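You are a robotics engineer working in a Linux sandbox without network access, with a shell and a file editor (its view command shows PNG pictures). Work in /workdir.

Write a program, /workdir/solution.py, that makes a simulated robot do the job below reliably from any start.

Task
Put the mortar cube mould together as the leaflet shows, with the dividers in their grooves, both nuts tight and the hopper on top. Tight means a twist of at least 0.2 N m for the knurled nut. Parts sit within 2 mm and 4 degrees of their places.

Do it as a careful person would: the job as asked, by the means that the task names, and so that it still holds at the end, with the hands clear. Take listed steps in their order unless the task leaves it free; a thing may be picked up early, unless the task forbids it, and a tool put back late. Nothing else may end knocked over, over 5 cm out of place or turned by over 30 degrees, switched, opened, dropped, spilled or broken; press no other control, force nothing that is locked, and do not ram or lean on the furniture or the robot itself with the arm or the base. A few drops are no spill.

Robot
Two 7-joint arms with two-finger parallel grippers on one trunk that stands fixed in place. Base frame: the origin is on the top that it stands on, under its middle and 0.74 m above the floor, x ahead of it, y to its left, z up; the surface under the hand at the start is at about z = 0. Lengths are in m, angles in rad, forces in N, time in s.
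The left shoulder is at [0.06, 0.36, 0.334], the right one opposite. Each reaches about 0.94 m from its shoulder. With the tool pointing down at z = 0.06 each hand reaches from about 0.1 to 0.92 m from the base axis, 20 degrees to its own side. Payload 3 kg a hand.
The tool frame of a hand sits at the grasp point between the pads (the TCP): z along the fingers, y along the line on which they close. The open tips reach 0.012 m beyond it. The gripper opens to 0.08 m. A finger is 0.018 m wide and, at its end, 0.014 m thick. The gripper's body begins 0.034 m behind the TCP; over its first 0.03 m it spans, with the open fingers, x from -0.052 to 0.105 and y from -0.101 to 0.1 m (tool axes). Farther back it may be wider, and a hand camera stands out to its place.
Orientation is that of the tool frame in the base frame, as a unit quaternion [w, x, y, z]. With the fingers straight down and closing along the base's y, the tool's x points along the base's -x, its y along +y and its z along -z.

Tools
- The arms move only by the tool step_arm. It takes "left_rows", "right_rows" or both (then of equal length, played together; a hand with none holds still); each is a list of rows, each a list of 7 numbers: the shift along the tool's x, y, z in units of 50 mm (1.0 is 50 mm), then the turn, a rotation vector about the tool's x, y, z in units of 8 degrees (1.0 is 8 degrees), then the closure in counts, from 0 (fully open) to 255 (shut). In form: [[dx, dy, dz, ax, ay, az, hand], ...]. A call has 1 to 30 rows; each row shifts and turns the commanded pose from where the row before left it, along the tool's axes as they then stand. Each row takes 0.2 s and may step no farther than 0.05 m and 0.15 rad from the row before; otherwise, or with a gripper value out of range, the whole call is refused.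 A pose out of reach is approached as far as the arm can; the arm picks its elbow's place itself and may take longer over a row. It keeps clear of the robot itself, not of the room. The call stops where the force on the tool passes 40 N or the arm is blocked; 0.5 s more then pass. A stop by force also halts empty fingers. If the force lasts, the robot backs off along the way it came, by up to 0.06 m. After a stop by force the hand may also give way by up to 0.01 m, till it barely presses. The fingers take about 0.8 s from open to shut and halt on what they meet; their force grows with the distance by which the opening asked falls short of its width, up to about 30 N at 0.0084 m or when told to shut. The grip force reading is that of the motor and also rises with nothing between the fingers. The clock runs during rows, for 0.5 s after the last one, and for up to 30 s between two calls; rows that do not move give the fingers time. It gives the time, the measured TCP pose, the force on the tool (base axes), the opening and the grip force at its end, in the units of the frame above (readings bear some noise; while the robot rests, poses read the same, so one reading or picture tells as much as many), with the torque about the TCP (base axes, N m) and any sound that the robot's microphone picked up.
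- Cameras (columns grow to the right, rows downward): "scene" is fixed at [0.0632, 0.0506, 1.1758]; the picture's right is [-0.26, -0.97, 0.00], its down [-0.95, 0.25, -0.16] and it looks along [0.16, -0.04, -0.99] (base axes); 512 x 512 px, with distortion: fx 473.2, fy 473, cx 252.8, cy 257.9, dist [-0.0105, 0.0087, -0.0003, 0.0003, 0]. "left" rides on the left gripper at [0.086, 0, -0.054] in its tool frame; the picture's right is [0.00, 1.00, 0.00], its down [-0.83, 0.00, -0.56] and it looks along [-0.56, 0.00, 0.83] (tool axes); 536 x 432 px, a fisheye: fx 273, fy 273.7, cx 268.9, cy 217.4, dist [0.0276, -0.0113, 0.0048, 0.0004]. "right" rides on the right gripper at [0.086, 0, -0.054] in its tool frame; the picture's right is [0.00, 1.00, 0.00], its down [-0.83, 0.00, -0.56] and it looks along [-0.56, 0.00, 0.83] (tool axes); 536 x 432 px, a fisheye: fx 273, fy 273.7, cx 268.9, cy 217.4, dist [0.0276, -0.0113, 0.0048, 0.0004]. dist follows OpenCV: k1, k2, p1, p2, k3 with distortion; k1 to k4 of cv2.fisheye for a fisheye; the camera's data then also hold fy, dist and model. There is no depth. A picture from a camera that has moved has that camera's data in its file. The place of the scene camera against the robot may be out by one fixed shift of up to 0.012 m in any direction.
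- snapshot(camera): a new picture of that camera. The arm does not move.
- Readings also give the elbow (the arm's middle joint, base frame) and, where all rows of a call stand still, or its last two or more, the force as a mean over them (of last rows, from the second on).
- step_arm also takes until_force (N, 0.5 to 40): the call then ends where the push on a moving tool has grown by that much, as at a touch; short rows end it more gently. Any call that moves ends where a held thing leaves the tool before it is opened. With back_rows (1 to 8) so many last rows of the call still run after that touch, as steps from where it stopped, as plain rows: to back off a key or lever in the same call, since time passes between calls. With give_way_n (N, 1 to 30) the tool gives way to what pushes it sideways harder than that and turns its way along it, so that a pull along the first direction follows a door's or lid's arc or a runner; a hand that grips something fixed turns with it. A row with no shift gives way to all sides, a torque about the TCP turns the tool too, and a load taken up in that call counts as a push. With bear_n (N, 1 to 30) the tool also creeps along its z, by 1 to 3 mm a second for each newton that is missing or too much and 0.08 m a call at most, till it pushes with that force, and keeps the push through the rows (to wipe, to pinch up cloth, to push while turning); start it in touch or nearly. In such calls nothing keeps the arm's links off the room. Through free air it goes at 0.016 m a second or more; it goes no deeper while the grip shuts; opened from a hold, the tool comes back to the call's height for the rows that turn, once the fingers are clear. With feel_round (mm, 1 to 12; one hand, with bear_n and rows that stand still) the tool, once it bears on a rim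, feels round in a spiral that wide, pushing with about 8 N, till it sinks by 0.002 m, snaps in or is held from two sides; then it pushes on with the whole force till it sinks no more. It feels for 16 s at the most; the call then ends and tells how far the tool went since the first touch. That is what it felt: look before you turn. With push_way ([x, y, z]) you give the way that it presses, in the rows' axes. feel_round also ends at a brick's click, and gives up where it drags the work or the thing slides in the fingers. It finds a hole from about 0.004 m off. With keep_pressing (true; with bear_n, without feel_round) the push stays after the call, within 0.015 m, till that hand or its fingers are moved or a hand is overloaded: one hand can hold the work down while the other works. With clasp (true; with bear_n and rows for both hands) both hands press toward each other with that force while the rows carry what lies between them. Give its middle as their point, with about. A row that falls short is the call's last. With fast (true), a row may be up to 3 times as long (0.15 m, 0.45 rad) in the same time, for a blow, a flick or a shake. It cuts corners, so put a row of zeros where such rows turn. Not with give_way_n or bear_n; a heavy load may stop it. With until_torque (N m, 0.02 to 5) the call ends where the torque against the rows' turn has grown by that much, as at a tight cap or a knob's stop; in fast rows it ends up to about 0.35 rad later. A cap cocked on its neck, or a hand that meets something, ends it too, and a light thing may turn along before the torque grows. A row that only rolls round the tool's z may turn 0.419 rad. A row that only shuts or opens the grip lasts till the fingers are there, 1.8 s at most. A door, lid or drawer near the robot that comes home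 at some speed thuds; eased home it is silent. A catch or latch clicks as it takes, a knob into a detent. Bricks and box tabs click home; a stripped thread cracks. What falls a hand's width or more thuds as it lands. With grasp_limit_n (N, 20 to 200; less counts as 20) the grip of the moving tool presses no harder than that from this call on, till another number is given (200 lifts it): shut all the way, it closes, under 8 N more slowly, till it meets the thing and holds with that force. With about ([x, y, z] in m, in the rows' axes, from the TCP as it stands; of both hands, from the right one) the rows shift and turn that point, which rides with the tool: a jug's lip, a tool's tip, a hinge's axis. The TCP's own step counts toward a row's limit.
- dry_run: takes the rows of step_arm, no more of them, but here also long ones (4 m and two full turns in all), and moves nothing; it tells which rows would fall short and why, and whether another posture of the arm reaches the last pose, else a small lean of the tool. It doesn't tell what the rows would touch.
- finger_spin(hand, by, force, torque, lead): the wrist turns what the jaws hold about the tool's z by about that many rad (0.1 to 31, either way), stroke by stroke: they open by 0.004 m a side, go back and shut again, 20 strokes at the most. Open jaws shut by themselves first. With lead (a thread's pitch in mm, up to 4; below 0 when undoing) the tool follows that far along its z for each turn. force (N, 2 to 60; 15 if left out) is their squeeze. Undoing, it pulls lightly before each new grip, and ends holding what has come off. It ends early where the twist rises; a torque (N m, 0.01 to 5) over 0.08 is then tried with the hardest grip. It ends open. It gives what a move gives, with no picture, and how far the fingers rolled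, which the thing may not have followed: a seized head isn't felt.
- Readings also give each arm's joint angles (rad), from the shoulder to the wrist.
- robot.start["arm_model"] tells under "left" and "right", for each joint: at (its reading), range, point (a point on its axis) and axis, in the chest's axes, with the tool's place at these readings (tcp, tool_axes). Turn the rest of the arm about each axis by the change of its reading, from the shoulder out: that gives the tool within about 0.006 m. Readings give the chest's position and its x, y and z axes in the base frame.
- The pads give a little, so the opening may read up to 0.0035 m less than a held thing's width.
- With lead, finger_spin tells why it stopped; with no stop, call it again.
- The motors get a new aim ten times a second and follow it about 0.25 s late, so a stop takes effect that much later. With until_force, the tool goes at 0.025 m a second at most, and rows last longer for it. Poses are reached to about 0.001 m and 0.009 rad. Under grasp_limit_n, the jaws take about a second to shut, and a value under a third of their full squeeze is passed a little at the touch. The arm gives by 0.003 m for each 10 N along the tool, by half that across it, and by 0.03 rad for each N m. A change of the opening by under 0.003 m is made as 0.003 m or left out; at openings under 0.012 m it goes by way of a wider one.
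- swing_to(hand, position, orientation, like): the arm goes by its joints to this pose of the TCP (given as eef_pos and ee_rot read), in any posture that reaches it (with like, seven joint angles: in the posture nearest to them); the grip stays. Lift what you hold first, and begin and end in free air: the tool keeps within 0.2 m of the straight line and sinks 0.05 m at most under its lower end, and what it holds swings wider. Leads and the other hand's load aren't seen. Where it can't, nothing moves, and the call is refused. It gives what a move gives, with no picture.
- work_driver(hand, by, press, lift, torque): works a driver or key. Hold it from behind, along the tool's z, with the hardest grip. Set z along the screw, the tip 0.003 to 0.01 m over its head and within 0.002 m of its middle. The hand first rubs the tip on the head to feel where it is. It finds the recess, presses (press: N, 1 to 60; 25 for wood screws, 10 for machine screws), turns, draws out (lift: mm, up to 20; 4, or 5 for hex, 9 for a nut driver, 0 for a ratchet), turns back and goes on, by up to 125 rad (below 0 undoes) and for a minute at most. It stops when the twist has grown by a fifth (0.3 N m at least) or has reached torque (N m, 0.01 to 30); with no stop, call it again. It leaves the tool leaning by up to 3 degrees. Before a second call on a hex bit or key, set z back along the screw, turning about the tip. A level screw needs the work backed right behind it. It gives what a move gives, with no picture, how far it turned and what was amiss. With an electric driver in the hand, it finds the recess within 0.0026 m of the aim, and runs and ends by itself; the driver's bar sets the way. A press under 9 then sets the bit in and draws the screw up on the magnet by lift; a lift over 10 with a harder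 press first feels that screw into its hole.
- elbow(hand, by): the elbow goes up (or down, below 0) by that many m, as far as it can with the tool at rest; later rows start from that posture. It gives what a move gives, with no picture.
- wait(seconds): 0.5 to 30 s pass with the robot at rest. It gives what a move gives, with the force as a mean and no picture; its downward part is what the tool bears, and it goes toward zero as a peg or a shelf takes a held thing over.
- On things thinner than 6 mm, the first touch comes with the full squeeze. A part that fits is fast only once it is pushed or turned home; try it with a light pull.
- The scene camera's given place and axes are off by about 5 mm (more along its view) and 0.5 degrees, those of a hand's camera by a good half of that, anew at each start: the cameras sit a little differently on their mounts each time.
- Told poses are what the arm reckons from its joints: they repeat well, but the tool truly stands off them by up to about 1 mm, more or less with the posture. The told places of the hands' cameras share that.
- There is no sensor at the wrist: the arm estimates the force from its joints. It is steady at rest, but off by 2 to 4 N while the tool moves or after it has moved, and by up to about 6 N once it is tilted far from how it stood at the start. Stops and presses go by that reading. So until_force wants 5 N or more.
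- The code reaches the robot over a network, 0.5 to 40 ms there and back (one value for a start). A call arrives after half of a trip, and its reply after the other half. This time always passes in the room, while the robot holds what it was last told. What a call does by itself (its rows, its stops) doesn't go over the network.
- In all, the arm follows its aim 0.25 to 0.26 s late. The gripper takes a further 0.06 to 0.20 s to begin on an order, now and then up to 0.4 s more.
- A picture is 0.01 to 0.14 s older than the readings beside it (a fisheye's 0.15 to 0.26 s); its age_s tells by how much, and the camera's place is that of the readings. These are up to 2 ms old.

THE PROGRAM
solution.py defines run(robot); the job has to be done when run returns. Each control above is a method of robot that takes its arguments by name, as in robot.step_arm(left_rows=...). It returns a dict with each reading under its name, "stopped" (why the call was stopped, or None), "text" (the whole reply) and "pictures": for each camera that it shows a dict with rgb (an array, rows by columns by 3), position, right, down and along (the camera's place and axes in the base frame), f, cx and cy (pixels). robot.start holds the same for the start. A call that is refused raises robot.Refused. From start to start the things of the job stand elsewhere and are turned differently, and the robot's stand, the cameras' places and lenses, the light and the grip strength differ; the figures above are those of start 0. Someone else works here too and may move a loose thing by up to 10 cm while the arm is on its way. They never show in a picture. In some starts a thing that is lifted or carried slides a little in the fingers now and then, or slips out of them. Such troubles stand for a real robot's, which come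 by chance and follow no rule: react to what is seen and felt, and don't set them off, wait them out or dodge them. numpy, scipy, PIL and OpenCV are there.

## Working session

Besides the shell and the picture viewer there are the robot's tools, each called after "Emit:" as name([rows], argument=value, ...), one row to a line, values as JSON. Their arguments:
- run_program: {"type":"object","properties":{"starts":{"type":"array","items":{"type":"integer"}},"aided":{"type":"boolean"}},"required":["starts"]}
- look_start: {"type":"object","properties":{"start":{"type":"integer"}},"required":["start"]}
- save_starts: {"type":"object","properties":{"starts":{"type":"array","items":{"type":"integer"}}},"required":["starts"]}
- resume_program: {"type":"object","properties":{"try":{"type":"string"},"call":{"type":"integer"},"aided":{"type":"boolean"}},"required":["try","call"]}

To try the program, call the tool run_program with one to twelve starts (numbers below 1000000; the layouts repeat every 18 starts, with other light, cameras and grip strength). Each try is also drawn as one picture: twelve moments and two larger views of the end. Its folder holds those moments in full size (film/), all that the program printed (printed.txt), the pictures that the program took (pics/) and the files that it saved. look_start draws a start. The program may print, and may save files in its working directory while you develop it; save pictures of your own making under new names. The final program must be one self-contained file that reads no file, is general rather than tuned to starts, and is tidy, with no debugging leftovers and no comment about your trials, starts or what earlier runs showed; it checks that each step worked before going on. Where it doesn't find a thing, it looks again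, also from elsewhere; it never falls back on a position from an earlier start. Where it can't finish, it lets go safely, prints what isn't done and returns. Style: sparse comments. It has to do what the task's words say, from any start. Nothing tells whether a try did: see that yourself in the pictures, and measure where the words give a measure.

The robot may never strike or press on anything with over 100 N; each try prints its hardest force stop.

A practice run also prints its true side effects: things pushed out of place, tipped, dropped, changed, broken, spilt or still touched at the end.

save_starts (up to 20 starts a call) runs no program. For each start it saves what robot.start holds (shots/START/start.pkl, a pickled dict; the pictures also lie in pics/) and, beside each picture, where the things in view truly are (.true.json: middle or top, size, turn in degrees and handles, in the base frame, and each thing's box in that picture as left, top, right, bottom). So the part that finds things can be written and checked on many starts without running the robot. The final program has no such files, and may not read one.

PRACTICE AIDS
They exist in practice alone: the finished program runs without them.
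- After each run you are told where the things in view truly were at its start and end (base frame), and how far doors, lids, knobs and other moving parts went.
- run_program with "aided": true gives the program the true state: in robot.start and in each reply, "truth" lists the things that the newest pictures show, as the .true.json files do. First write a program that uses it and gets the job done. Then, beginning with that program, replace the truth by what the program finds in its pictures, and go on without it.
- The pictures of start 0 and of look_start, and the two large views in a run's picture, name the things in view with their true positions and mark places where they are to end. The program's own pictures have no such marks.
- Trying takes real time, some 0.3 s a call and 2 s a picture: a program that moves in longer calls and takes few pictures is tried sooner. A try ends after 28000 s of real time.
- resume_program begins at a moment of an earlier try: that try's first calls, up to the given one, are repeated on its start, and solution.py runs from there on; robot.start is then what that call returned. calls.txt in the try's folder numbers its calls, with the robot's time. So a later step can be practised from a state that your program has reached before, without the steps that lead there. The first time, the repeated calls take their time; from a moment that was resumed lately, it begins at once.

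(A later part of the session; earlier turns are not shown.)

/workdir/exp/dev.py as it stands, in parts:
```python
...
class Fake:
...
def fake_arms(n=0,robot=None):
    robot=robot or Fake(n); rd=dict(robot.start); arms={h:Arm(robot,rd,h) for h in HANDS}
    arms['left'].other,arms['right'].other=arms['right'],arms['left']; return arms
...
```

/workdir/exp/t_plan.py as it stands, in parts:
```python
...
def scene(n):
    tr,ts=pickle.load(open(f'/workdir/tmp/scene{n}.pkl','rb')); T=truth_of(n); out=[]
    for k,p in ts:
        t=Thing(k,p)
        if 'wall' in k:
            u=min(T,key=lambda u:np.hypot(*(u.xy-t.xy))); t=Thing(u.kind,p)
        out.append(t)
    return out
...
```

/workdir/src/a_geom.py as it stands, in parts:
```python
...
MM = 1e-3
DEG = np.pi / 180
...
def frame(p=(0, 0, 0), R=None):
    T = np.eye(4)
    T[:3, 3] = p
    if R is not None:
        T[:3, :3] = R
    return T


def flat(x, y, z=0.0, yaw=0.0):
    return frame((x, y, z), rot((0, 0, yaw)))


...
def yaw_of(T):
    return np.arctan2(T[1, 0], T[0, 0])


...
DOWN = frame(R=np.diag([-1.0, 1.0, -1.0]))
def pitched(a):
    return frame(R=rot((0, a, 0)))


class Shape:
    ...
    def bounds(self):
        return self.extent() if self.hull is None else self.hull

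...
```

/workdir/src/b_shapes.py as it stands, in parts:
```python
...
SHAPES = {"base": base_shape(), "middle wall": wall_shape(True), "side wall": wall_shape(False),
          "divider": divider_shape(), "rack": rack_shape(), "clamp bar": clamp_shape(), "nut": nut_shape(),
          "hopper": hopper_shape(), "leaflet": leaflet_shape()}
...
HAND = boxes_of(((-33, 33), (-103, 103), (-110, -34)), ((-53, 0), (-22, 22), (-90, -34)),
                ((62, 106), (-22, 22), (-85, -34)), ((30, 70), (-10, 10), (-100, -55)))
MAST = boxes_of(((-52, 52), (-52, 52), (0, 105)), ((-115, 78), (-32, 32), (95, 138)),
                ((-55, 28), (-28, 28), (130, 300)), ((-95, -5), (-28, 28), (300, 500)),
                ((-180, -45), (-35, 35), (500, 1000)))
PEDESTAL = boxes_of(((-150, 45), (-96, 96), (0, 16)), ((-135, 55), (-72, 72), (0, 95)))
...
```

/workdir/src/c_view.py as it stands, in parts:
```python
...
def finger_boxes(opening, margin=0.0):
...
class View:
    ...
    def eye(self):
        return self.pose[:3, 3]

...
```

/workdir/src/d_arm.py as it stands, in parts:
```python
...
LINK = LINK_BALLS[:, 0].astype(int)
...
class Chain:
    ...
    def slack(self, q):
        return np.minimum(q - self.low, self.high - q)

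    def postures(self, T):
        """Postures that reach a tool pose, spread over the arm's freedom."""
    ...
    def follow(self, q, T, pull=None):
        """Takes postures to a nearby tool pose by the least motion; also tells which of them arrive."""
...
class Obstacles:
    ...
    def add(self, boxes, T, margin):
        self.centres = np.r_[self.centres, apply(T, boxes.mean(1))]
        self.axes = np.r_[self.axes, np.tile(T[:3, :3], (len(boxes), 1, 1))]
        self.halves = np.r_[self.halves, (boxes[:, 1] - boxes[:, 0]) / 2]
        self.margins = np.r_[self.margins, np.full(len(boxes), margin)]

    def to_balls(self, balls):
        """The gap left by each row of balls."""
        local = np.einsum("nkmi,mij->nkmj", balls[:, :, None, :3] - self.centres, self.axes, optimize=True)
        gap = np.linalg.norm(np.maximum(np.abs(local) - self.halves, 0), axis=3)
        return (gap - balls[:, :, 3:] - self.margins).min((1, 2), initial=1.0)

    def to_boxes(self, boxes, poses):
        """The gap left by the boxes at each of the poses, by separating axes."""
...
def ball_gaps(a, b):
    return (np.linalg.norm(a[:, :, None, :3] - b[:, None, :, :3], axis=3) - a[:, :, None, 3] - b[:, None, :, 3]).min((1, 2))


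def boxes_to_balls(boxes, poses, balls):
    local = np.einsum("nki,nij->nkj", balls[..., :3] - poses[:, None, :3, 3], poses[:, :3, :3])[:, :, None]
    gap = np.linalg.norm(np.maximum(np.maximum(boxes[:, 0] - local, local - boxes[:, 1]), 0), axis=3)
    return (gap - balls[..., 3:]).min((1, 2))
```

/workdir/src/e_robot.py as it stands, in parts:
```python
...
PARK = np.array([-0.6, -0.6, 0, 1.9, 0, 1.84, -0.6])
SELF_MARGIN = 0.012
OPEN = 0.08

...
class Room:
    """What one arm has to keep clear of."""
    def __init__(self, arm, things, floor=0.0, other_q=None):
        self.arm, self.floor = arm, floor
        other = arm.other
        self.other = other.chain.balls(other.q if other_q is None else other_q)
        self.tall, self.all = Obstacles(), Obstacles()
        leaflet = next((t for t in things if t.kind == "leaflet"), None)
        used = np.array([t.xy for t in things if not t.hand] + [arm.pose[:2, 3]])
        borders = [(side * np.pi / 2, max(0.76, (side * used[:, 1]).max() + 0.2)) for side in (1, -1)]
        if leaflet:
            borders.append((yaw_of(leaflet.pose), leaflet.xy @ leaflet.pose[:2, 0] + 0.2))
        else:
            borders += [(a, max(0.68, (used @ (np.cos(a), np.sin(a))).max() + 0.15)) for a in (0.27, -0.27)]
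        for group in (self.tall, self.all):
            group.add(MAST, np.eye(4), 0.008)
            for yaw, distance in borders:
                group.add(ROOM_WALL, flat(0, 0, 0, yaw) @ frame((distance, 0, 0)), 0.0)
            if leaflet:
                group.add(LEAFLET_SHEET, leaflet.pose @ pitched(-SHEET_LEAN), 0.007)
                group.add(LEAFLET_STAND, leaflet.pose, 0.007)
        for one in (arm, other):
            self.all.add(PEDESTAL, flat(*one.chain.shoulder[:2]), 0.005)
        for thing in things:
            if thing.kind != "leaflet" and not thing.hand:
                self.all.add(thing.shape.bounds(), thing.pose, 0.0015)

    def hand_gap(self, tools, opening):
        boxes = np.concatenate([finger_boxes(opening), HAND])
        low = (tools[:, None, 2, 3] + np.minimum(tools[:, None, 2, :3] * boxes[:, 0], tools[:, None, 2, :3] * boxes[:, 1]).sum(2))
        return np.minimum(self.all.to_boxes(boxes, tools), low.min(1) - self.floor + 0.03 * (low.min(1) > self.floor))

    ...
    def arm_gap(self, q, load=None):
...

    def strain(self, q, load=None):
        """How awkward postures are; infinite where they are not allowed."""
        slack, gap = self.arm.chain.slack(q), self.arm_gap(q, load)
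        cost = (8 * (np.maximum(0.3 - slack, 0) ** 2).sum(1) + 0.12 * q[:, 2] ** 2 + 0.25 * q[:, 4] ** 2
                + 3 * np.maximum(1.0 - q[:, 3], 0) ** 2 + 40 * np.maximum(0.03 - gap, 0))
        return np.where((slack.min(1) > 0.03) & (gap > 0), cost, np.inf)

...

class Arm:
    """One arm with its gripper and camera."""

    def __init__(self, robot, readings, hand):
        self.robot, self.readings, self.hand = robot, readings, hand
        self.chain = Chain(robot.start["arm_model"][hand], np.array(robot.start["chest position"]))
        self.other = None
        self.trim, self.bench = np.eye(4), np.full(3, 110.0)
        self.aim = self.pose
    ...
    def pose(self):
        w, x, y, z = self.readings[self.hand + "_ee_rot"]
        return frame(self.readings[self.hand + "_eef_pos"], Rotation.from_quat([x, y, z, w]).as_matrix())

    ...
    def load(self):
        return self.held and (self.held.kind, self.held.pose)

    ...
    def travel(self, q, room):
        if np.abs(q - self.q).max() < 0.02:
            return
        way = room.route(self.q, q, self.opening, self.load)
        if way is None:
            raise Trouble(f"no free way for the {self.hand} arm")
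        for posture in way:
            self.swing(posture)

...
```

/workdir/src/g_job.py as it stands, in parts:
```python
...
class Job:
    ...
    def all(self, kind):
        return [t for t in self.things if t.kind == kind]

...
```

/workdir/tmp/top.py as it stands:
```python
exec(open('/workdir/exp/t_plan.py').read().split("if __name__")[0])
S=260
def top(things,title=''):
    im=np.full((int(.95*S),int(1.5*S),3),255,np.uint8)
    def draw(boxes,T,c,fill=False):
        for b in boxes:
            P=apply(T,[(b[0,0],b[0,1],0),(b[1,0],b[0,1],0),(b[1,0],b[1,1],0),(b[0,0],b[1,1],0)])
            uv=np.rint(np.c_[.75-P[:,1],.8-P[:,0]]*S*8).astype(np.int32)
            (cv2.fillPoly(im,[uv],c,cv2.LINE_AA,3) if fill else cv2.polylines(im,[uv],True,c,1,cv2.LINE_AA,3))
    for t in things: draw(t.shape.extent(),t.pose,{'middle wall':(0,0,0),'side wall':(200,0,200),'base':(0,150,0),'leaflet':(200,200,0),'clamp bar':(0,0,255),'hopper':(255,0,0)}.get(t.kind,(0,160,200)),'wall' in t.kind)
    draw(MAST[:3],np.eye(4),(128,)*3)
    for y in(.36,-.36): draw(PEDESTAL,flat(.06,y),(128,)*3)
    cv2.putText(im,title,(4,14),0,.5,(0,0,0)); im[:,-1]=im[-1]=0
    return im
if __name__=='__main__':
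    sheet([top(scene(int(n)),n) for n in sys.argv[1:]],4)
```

View /workdir/tmp/m.png

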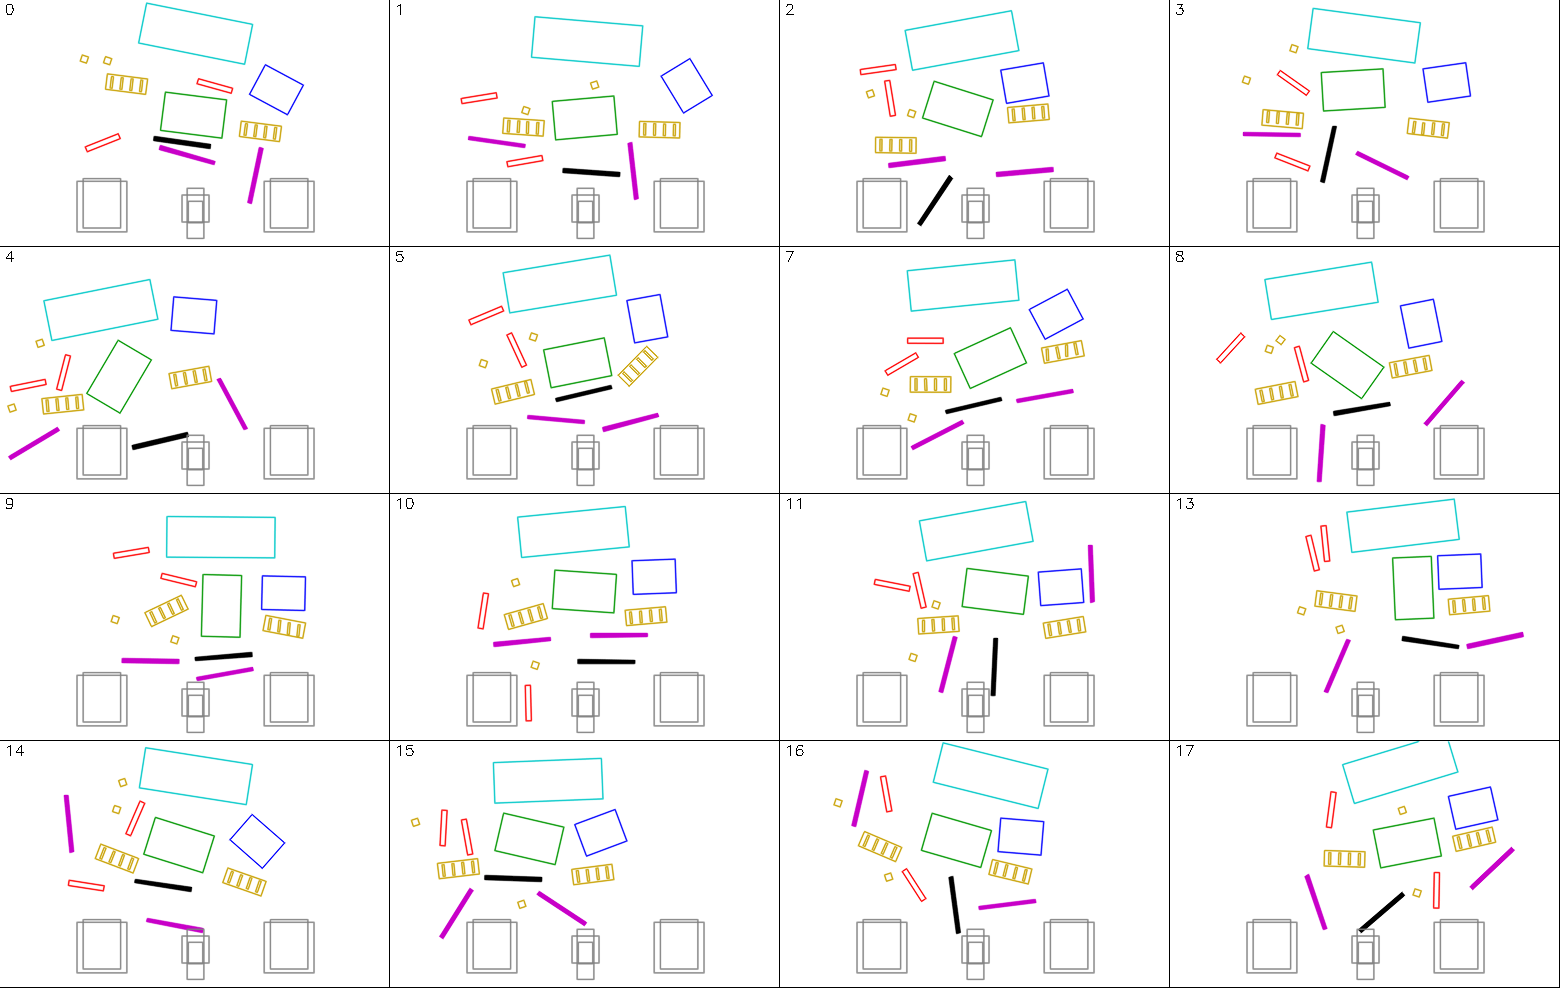

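```bash
cd /workdir
python - <<'E'
exec(open('/workdir/exp/dev.py').read())
a=fake_arms(0)
for h in a: print(a[h].chain.low,a[h].chain.high)
for n in range(18):
    s=Fake(n).start; print(n,s['chest position'],np.round(s['arm_model']['left']['point'][0],3),np.round(s['arm_model']['right']['point'][0],3), np.round(s['pictures']['scene']['position'],3))
E
cat > tmp/dbg2.py <<'E'
import sys; a=sys.argv; sys.argv=a[:1]
exec(open('/workdir/exp/t_plan.py').read())
n=int(a[1]); xy=np.array([float(a[2]),float(a[3])])
arms=fake_arms(n); things=scene(n)
t=min([t for t in things if t.kind!='rack'],key=lambda t:np.hypot(*(t.xy-xy))); print(t.kind,t.xy,yaw_of(t.pose)/DEG)
res=[]
for h,b in arms.items():
  for pq in (PARK,PARK+[-1.0,0,0,0,0,0,0]):
    room=Room(b,[u for u in things if u is not t],0,pq)
    for x in (-95,-80,-65,-45,-20,0,20,45,65,80,95):
        for yaw in (0,180):
            for p in (-45,-32,-20,-10,0,10,20,32,45,55):
                T=t.pose@flat(x*MM,0,.034,yaw*DEG)@DOWN@pitched(p*DEG)
                hg=room.hand_gap(T[None],.024)[0]
                if hg<-.015: continue
                q=b.chain.postures(T)
                if not len(q): continue
                g=room.arm_gap(q); i=np.argmax(g)
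                res.append((min(hg,g[i]),h,pq[0],x,yaw,p,hg,g[i],q[i]))
res.sort(key=lambda r:-r[0])
np.set_printoptions(precision=2)
for r in res[:8]: print(f'{r[0]*1e3:.0f}',*r[1:6],f'hand {r[6]*1e3:.0f} arm {r[7]*1e3:.0f}',r[8])
for r in [r for r in res if abs(r[3])<=45 and abs(r[5])<=20][:3]: print('   easy',f'{r[0]*1e3:.0f}',*r[1:6],f'hand {r[6]*1e3:.0f} arm {r[7]*1e3:.0f}',r[8])
E
export OMP_NUM_THREADS=1; (python tmp/dbg2.py 2 0.03 0.155; python tmp/dbg2.py 4 0.05 0.13;  python tmp/dbg2.py 1 0.15 -0.02 ) > tmp/o1 & (python tmp/dbg2.py 8 0.0 0.17; python tmp/dbg2.py 15 0.1 0.5; python tmp/dbg2.py 10 0.0 0.22) > tmp/o2; wait; cat tmp/o1 tmp/o2
```

```text
[-2.86 -1.73 -2.86  0.1  -2.86 -0.58 -3.65] [2.86 1.73 2.86 3.04 2.86 3.12 2.08]
[-2.86 -1.73 -2.86  0.1  -2.86 -0.58 -3.65] [2.86 1.73 2.86 3.04 2.86 3.12 2.08]
0 [0.0001, 0.0, 0.334] [0.06 0.36 0.  ] [ 0.06 -0.36  0.  ] [0.06 0.05 1.18]
1 [0.0001, 0.0001, 0.334] [0.06 0.36 0.  ] [ 0.06 -0.36  0.  ] [0.11 0.89 0.71]
2 [0.0002, -0.0001, 0.3338] [0.06 0.36 0.  ] [ 0.06 -0.36  0.  ] [-0.01  0.14  1.15]
3 [-0.0, -0.0, 0.3339] [0.06 0.36 0.  ] [ 0.06 -0.36  0.  ] [0.1  0.79 0.82]
4 [-0.0, 0.0001, 0.334] [0.06 0.36 0.  ] [ 0.06 -0.36  0.  ] [-0.16 -0.39  0.84]
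5 [-0.0001, 0.0, 0.3339] [0.06 0.36 0.  ] [ 0.06 -0.36  0.  ] [ 0.24 -0.78  0.75]
6 [-0.0, 0.0001, 0.334] [0.06 0.36 0.  ] [ 0.06 -0.36  0.  ] [-0.23 -0.29  1.01]
7 [0.0001, 0.0, 0.334] [0.06 0.36 0.  ] [ 0.06 -0.36  0.  ] [ 0.08 -0.05  1.14]
8 [0.0, 0.0003, 0.3337] [0.06 0.36 0.  ] [ 0.06 -0.36  0.  ] [-0.03  0.76  0.82]
9 [0.0, -0.0001, 0.334] [0.06 0.36 0.  ] [ 0.06 -0.36  0.  ] [ 0.09 -0.15  1.13]
10 [-0.0002, -0.0, 0.3341] [0.06 0.36 0.  ] [ 0.06 -0.36  0.  ] [-0.04  0.09  1.05]
11 [0.0001, 0.0001, 0.3341] [0.06 0.36 0.  ] [ 0.06 -0.36  0.  ] [ 0.19 -0.87  0.71]
12 [0.0001, 0.0001, 0.334] [0.06 0.36 0.  ] [ 0.06 -0.36  0.  ] [0.01 0.92 0.77]
13 [-0.0001, -0.0001, 0.334] [0.06 0.36 0.  ] [ 0.06 -0.36  0.  ] [-0.02 -0.73  0.86]
14 [-0.0001, 0.0002, 0.3339] [0.06 0.36 0.  ] [ 0.06 -0.36  0.  ] [-0.06 -0.04  1.13]
15 [0.0001, -0.0, 0.334] [0.06 0.36 0.  ] [ 0.06 -0.36  0.  ] [-0.14 -0.33  0.84]
16 [-0.0001, -0.0001, 0.334] [0.06 0.36 0.  ] [ 0.06 -0.36  0.  ] [0.1  0.02 1.08]
17 [-0.0, 0.0001, 0.3341] [0.06 0.36 0.  ] [ 0.06 -0.36  0.  ] [ 0.02 -0.82  0.74]
middle wall [0.03 0.16] -33.779964627247395
-1 left -0.6 -20 180 0 hand 3 arm -1 [ 1.74  0.26 -0.17  2.82 -2.55 -0.08  0.4 ]
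-1 left -1.6 -20 180 0 hand 3 arm -1 [ 1.74  0.26 -0.17  2.82 -2.55 -0.08  0.4 ]
-1 left -0.6 -20 0 0 hand 3 arm -1 [-0.38 -0.22  2.65  2.99  1.95  0.11 -0.26]
-1 left -1.6 -20 0 0 hand 3 arm -1 [-0.38 -0.22  2.65  2.99  1.95  0.11 -0.26]
-1 left -0.6 0 180 20 hand -1 arm 2 [ 0.37 -0.64  2.36  2.97  2.11  0.18 -3.08]
-1 left -1.6 0 180 20 hand -1 arm 2 [ 0.37 -0.64  2.36  2.97  2.11  0.18 -3.08]
-1 left -0.6 0 0 -20 hand -1 arm 2 [ 0.4  -0.65  2.34  2.98  2.09  0.2   0.1 ]
-1 left -1.6 0 0 -20 hand -1 arm 2 [ 0.4  -0.65  2.34  2.98  2.09  0.2   0.1 ]
   easy -1 left -0.6 -20 180 0 hand 3 arm -1 [ 1.74  0.26 -0.17  2.82 -2.55 -0.08  0.4 ]
   easy -1 left -1.6 -20 180 0 hand 3 arm -1 [ 1.74  0.26 -0.17  2.82 -2.55 -0.08  0.4 ]
   easy -1 left -0.6 -20 0 0 hand 3 arm -1 [-0.38 -0.22  2.65  2.99  1.95  0.11 -0.26]
middle wall [0.06 0.14] -76.71257904520073
18 left -0.6 -45 180 10 hand 19 arm 18 [ 1.44  0.15  0.08  2.95 -2.82  0.14 -0.14]
18 left -1.6 -45 180 10 hand 19 arm 18 [ 1.44  0.15  0.08  2.95 -2.82  0.14 -0.14]
18 left -0.6 -65 180 -10 hand 18 arm 19 [-1.34 -0.34  2.71  2.84 -2.42 -0.23 -0.68]
18 left -1.6 -65 180 -10 hand 18 arm 19 [-1.34 -0.34  2.71  2.84 -2.42 -0.23 -0.68]
18 left -0.6 0 0 -10 hand 26 arm 18 [ 1.25  0.21  0.16  2.85 -2.67  0.09 -3.56]
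18 left -1.6 0 0 -10 hand 26 arm 18 [ 1.25  0.21  0.16  2.85 -2.67  0.09 -3.56]
18 left -0.6 0 0 0 hand 19 arm 18 [ 1.64  0.3  -0.24  2.73 -2.59 -0.13 -3.62]
18 left -1.6 0 0 0 hand 19 arm 18 [ 1.64  0.3  -0.24  2.73 -2.59 -0.13 -3.62]
   easy 18 left -0.6 -45 180 10 hand 19 arm 18 [ 1.44  0.15  0.08  2.95 -2.82  0.14 -0.14]
   easy 18 left -1.6 -45 180 10 hand 19 arm 18 [ 1.44  0.15  0.08  2.95 -2.82  0.14 -0.14]
   easy 18 left -0.6 0 0 -10 hand 26 arm 18 [ 1.25  0.21  0.16  2.85 -2.67  0.09 -3.56]
middle wall [ 0.14 -0.02] 86.10743981157935
17 left -0.6 -95 180 10 hand 17 arm 22 [ 0.26  1.03  1.12  2.21 -1.21  1.07  0.55]
17 left -1.6 -95 180 10 hand 17 arm 22 [ 0.26  1.03  1.12  2.21 -1.21  1.07  0.55]
17 right -0.6 -95 180 10 hand 17 arm 22 [ 1.47  0.24 -0.04  2.76  2.65  0.04  0.43]
17 right -1.6 -95 180 10 hand 17 arm 22 [ 1.47  0.24 -0.04  2.76  2.65  0.04  0.43]
13 left -0.6 -95 0 -10 hand 13 arm 22 [ 0.27  1.    1.11  2.21 -1.19  1.04 -2.6 ]
13 left -1.6 -95 0 -10 hand 13 arm 22 [ 0.27  1.    1.11  2.21 -1.19  1.04 -2.6 ]
13 right -0.6 -95 0 -10 hand 13 arm 22 [ 1.44  0.24 -0.02  2.76  2.67  0.04 -2.75]
13 right -1.6 -95 0 -10 hand 13 arm 22 [ 1.44  0.24 -0.02  2.76  2.67  0.04 -2.75]
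side wall [0.01 0.17] -3.878456356242799
9 left -0.6 95 0 20 hand 14 arm 9 [ 0.62  0.46  0.24  2.68 -2.66 -0.3  -2.84]
9 left -1.6 95 0 20 hand 14 arm 9 [ 0.62  0.46  0.24  2.68 -2.66 -0.3  -2.84]
9 left -0.6 95 180 -20 hand 14 arm 9 [ 1.22  0.46 -0.44  2.81 -1.97 -0.46 -0.47]
9 left -1.6 95 180 -20 hand 14 arm 9 [ 1.22  0.46 -0.44  2.81 -1.97 -0.46 -0.47]
8 left -0.6 95 180 -32 hand 8 arm 14 [ 0.01  0.84  0.95  2.58  2.58 -0.48  1.39]
8 left -1.6 95 180 -32 hand 8 arm 14 [ 0.01  0.84  0.95  2.58  2.58 -0.48  1.39]
8 right -0.6 95 180 -32 hand 8 arm 11 [-2.55 -0.74 -2.4   2.21  0.13  0.51 -1.97]
8 right -1.6 95 180 -32 hand 8 arm 11 [-2.55 -0.74 -2.4   2.21  0.13  0.51 -1.97]
   easy -1 left -0.6 20 180 20 hand 5 arm -1 [-0.11 -0.6   2.03  2.82 -2.22 -0.25  0.97]
   easy -1 left -1.6 20 180 20 hand 5 arm -1 [-0.11 -0.6   2.03  2.82 -2.22 -0.25  0.97]
   easy -1 left -0.6 20 0 -20 hand 5 arm -1 [-0.09 -0.61  1.99  2.84 -2.13 -0.26 -2.27]
side wall [0.14 0.5 ] -31.94706693549959
14 left -0.6 -95 180 32 hand 17 arm 14 [ 2.22 -0.17  2.4   2.99  0.99  0.66 -0.08]
14 left -1.6 -95 180 32 hand 17 arm 14 [ 2.22 -0.17  2.4   2.99  0.99  0.66 -0.08]
14 left -0.6 -95 0 -32 hand 17 arm 14 [-0.87  0.18 -0.78  2.99  1.    0.67 -3.23]
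14 left -1.6 -95 0 -32 hand 17 arm 14 [-0.87  0.18 -0.78  2.99  1.    0.67 -3.23]
6 left -0.6 -95 180 20 hand 12 arm 6 [ 0.38 -0.69 -2.08  2.75  2.24 -0.43 -1.4 ]
6 left -1.6 -95 180 20 hand 12 arm 6 [ 0.38 -0.69 -2.08  2.75  2.24 -0.43 -1.4 ]
6 left -0.6 -95 0 -20 hand 12 arm 6 [-2.51  0.55  0.71  2.65  2.8  -0.34  1.09]
6 left -1.6 -95 0 -20 hand 12 arm 6 [-2.51  0.55  0.71  2.65  2.8  -0.34  1.09]
   easy -25 left -0.6 -45 0 -20 hand -15 arm -25 [-1.64  0.41 -0.37  2.92 -1.94 -0.36 -0.65]
   easy -25 left -1.6 -45 0 -20 hand -15 arm -25 [-1.64  0.41 -0.37  2.92 -1.94 -0.36 -0.65]
   easy -25 left -0.6 -45 180 20 hand -15 arm -25 [ 0.49 -0.64 -1.97  2.9   2.05 -0.32 -0.98]
clamp bar [-0.    0.22] 1.4299816490533996
-2 left -0.6 -95 180 45 hand 15 arm -2 [ 0.97 -0.84  2.08  2.76  0.69  0.97 -0.92]
-2 left -1.6 -95 180 45 hand 15 arm -2 [ 0.97 -0.84  2.08  2.76  0.69  0.97 -0.92]
-3 right -0.6 -95 180 45 hand 15 arm -3 [-0.53 -0.98  2.46  1.74 -0.16  0.96 -0.98]
-3 right -1.6 -95 180 45 hand 15 arm -3 [-0.53 -0.98  2.46  1.74 -0.16  0.96 -0.98]
-9 left -0.6 -95 180 32 hand 9 arm -9 [-2.23 -1.04 -1.87  2.82 -1.38  1.47  0.46]
-9 left -1.6 -95 180 32 hand 9 arm -9 [-2.23 -1.04 -1.87  2.82 -1.38  1.47  0.46]
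-9 left -0.6 -95 0 -32 hand 9 arm -9 [ 2.65  0.15 -0.11  2.93 -0.51  0.6  -3.23]
-9 left -1.6 -95 0 -32 hand 9 arm -9 [ 2.65  0.15 -0.11  2.93 -0.51  0.6  -3.23]
```

```bash
cd /workdir && python - <<'E'
import re
p='src/e_robot.py'; s=open(p).read()
i=s.index("    def hand_gap(self"); j=s.index("    def strain(self")
new='''    def height(self, boxes, poses):
        up = poses[:, None, 2, :3]
        return poses[:, 2, 3] + np.minimum(up * boxes[:, 0], up * boxes[:, 1]).sum(2).min(1) - self.floor

    def hand_gap(self, tools, opening):
        boxes = np.concatenate([finger_boxes(opening), HAND])
        low = self.height(boxes, tools)
        return np.minimum(self.all.to_boxes(boxes, tools), low + 0.03 * (low > 0))

    def load_gap(self, tools, load):
        kind, grip = load
        return self.all.to_boxes(SHAPES[kind].bounds(), tools @ grip)

    def arm_gap(self, q, load=None):
        chain = self.arm.chain
        balls, tools = chain.balls(q), chain.tools(q)
        trunk = np.concatenate([balls[:, LINK <= 3], np.repeat(self.other, len(balls), 0)], 1)
        gaps = [self.tall.to_balls(balls[:, LINK >= 3]),
                (balls[:, :, 2] - balls[:, :, 3])[:, (LINK >= 3) & (LINK <= 6)].min(1) - max(self.floor, 0.08),
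                ball_gaps(balls[:, LINK >= 2], self.other) - 2 * SELF_MARGIN,
                ball_gaps(balls[:, np.flatnonzero(LINK == 5)[-2]:-7], balls[:, LINK <= 2]) - SELF_MARGIN,
                boxes_to_balls(HAND, tools, trunk) - SELF_MARGIN]
        if load:
            gaps.append(boxes_to_balls(SHAPES[load[0]].bounds(), tools @ load[1], trunk))
        return np.min(gaps, 0)

    def swing_gap(self, q, opening, load):
        """The least gap of postures on the way: the hand points downward and stays over all that could be moved."""
        tools = self.arm.chain.tools(q)
        gaps = [self.arm_gap(q, load), self.hand_gap(tools, opening), 0.1 * (-0.3 - tools[:, 2, 2]),
                tools[:, 2, 3] - 0.08, 0.5 * self.arm.chain.slack(q).min(1)]
        if load:
            gaps += [self.load_gap(tools, load), self.height(SHAPES[load[0]].bounds(), tools @ load[1]) - 0.05]
        return np.min(gaps, 0)

'''
s=s[:i]+new+s[j:]
i=s.index("class Arm:")
route='''class Route:
    """A way by the joints between two postures, grown as two trees; the room left tapers off toward the ends."""

    def __init__(self, room, ends, opening, load):
        self.room, self.chain, self.opening, self.load = room, room.arm.chain, opening, load
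        self.ends = np.array(ends)
        self.spots = self.chain.tools(self.ends)[:, :3, 3]
        self.leeway = np.minimum(room.swing_gap(self.ends, opening, load), 0.004) - 0.003

    def farthest(self, a, b):
        q = np.linspace(a, b, int(np.abs(b - a).max() / 0.04) + 2)
        away = (np.linalg.norm(self.chain.tools(q)[:, None, :3, 3] - self.spots, axis=2)
                + 0.03 * np.abs(q[:, None] - self.ends).max(2))
        need = np.minimum(SWING_MARGIN, (self.leeway + 0.1 * away).min(1))
        for k in range(0, len(q), 20):
            tight = np.flatnonzero(self.room.swing_gap(q[k:k + 20], self.opening, self.load) < need[k:k + 20])
            if len(tight):
                return q[max(k + tight[0] - 2, 0)]
        return b

    def joins(self, a, b):
        return self.farthest(a, b) is b

    def climb(self, q):
        way, T = [q], self.chain.tools(q)[0]
        for z in np.arange(T[2, 3] + 0.06, 0.33, 0.06):
            higher, ok = self.chain.follow(way[-1], frame((*T[:2, 3], z), T[:3, :3]))
            if not (ok[0] and self.joins(way[-1], higher[0])):
                break
            way.append(higher[0])
        return way

    def grow(self, tree, target):
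        """A tree is a list of ways from its root; returns the way that now leads nearest to the target."""
        way = tree[np.argmin(np.linalg.norm((np.array([w[-1] for w in tree]) - target) * JOINT_WEIGHTS, axis=1))]
        end = self.farthest(way[-1], target)
        if end is not target and np.abs(end - way[-1]).max() < 0.05:
            return way
        tree += [way + [(way[-1] + end) / 2], way + [end]]
        return tree[-1]

    def shortened(self, way):
        short, i = [way[0]], 0
        while i < len(way) - 1:
            i = next(j for j in range(len(way) - 1, i, -1) if j == i + 1 or self.joins(way[i], way[j]))
            short.append(way[i])
        return short

    def find(self):
        a, b = self.ends
        if self.joins(a, b):
            return [b]
        climbs = self.climb(a), self.climb(b)
        trees = [[way[:k + 1] for k in range(len(way))] for way in climbs]
        random = np.random.default_rng(0)
        for k in range(900):
            ends = climbs[0][-1], climbs[1][-1]
            centre = (ends[k % 2], a + random.random() * (b - a), (*READY[:6], (a[6] + b[6]) / 2))[k % 3]
            target = np.clip(centre + random.normal(size=7) * random.random() * 0.8, self.chain.low, self.chain.high)
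            first = self.grow(trees[k % 2], target if k else ends[1])
            second = self.grow(trees[1 - k % 2], first[-1])
            if second[-1] is first[-1]:
                way = self.shortened((first + second[-2::-1])[::-1 if k % 2 else 1])
                halves = [q for u, v in zip(way, way[1:]) for q in np.linspace(u, v, 4)[:-1]] + [b]
                better = self.shortened(halves[::-1])[::-1]
                return (better if len(better) <= len(way) else way)[1:]
        return None


'''
s=s[:i]+route+s[i:]
s=s.replace("SELF_MARGIN = 0.012\n","READY = np.array([0.4, -0.3, 0, 2.3, 0, 1.15, -0.8])\nJOINT_WEIGHTS = np.array([1, 1.5, 1, 1.2, 0.6, 0.6, 0.3])\nSELF_MARGIN, SWING_MARGIN = 0.006, 0.02\n")
s=s.replace("group.add(MAST, np.eye(4), 0.008)","group.add(MAST, np.eye(4), 0.004)")
s=s.replace("self.all.add(PEDESTAL, flat(*one.chain.shoulder[:2]), 0.005)","self.all.add(PEDESTAL, flat(*one.chain.shoulder[:2]), 0.003)")
s=s.replace("way = room.route(self.q, q, self.opening, self.load)","way = Route(room, (self.q, q), self.opening, self.load).find()")
open(p,'w').write(s)
E
python - <<'E'
exec(open('/workdir/exp/dev.py').read())
for n,kind in ((16,'side wall'),):
    f=sorted(glob.glob(f'/workdir/runs/009_start{n}/w*.pkl'))[-1]
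    tr,ts=pickle.load(open(f,'rb'))
    for k,p,h,s in ts:
        if k not in('divider',): print(k,np.round(p[:3,3]*1e3),round(yaw_of(p)/DEG,1),s is not None)
E
grep '## plan' runs/009_start16/log.txt
```

```text
leaflet [577. -24.   0.] -14.0 False
base [420.  75.   0.] -106.0 False
hopper [ 434. -174.    0.] 85.5 False
rack [ 299. -134.    0.] -13.6 False
rack [395. 367.   0.] -23.1 False
middle wall [420.  75.  15.] -106.0 True
side wall [368.  90.  15.] -106.0 True
side wall [ -7. 444.   0.] 10.6 False
clamp bar [247. 237.   0.] 32.8 False
clamp bar [598. 344.   0.] 10.3 False
nut [278. 334.   0.] 72.0 False
nut [563. 529.   0.] -72.0 False
## plan middle wall ('right', np.float64(0.4), array([0.17, 0.08]), 'grasp', '[ 0.  0. 34.] [  0.   0. 180.]', 'seat', '[ 0.  0. 15.] [0. 0. 0.]') cpu 0
## plan side wall ('left', np.float64(0.3), array([ 0.17, -0.12]), 'grasp', '[ 0.  0. 32.] [0. 0. 0.]', 'seat', '[  0. -54.  15.] [0. 0. 0.]') cpu 0
## plan side wall None cpu 0
```

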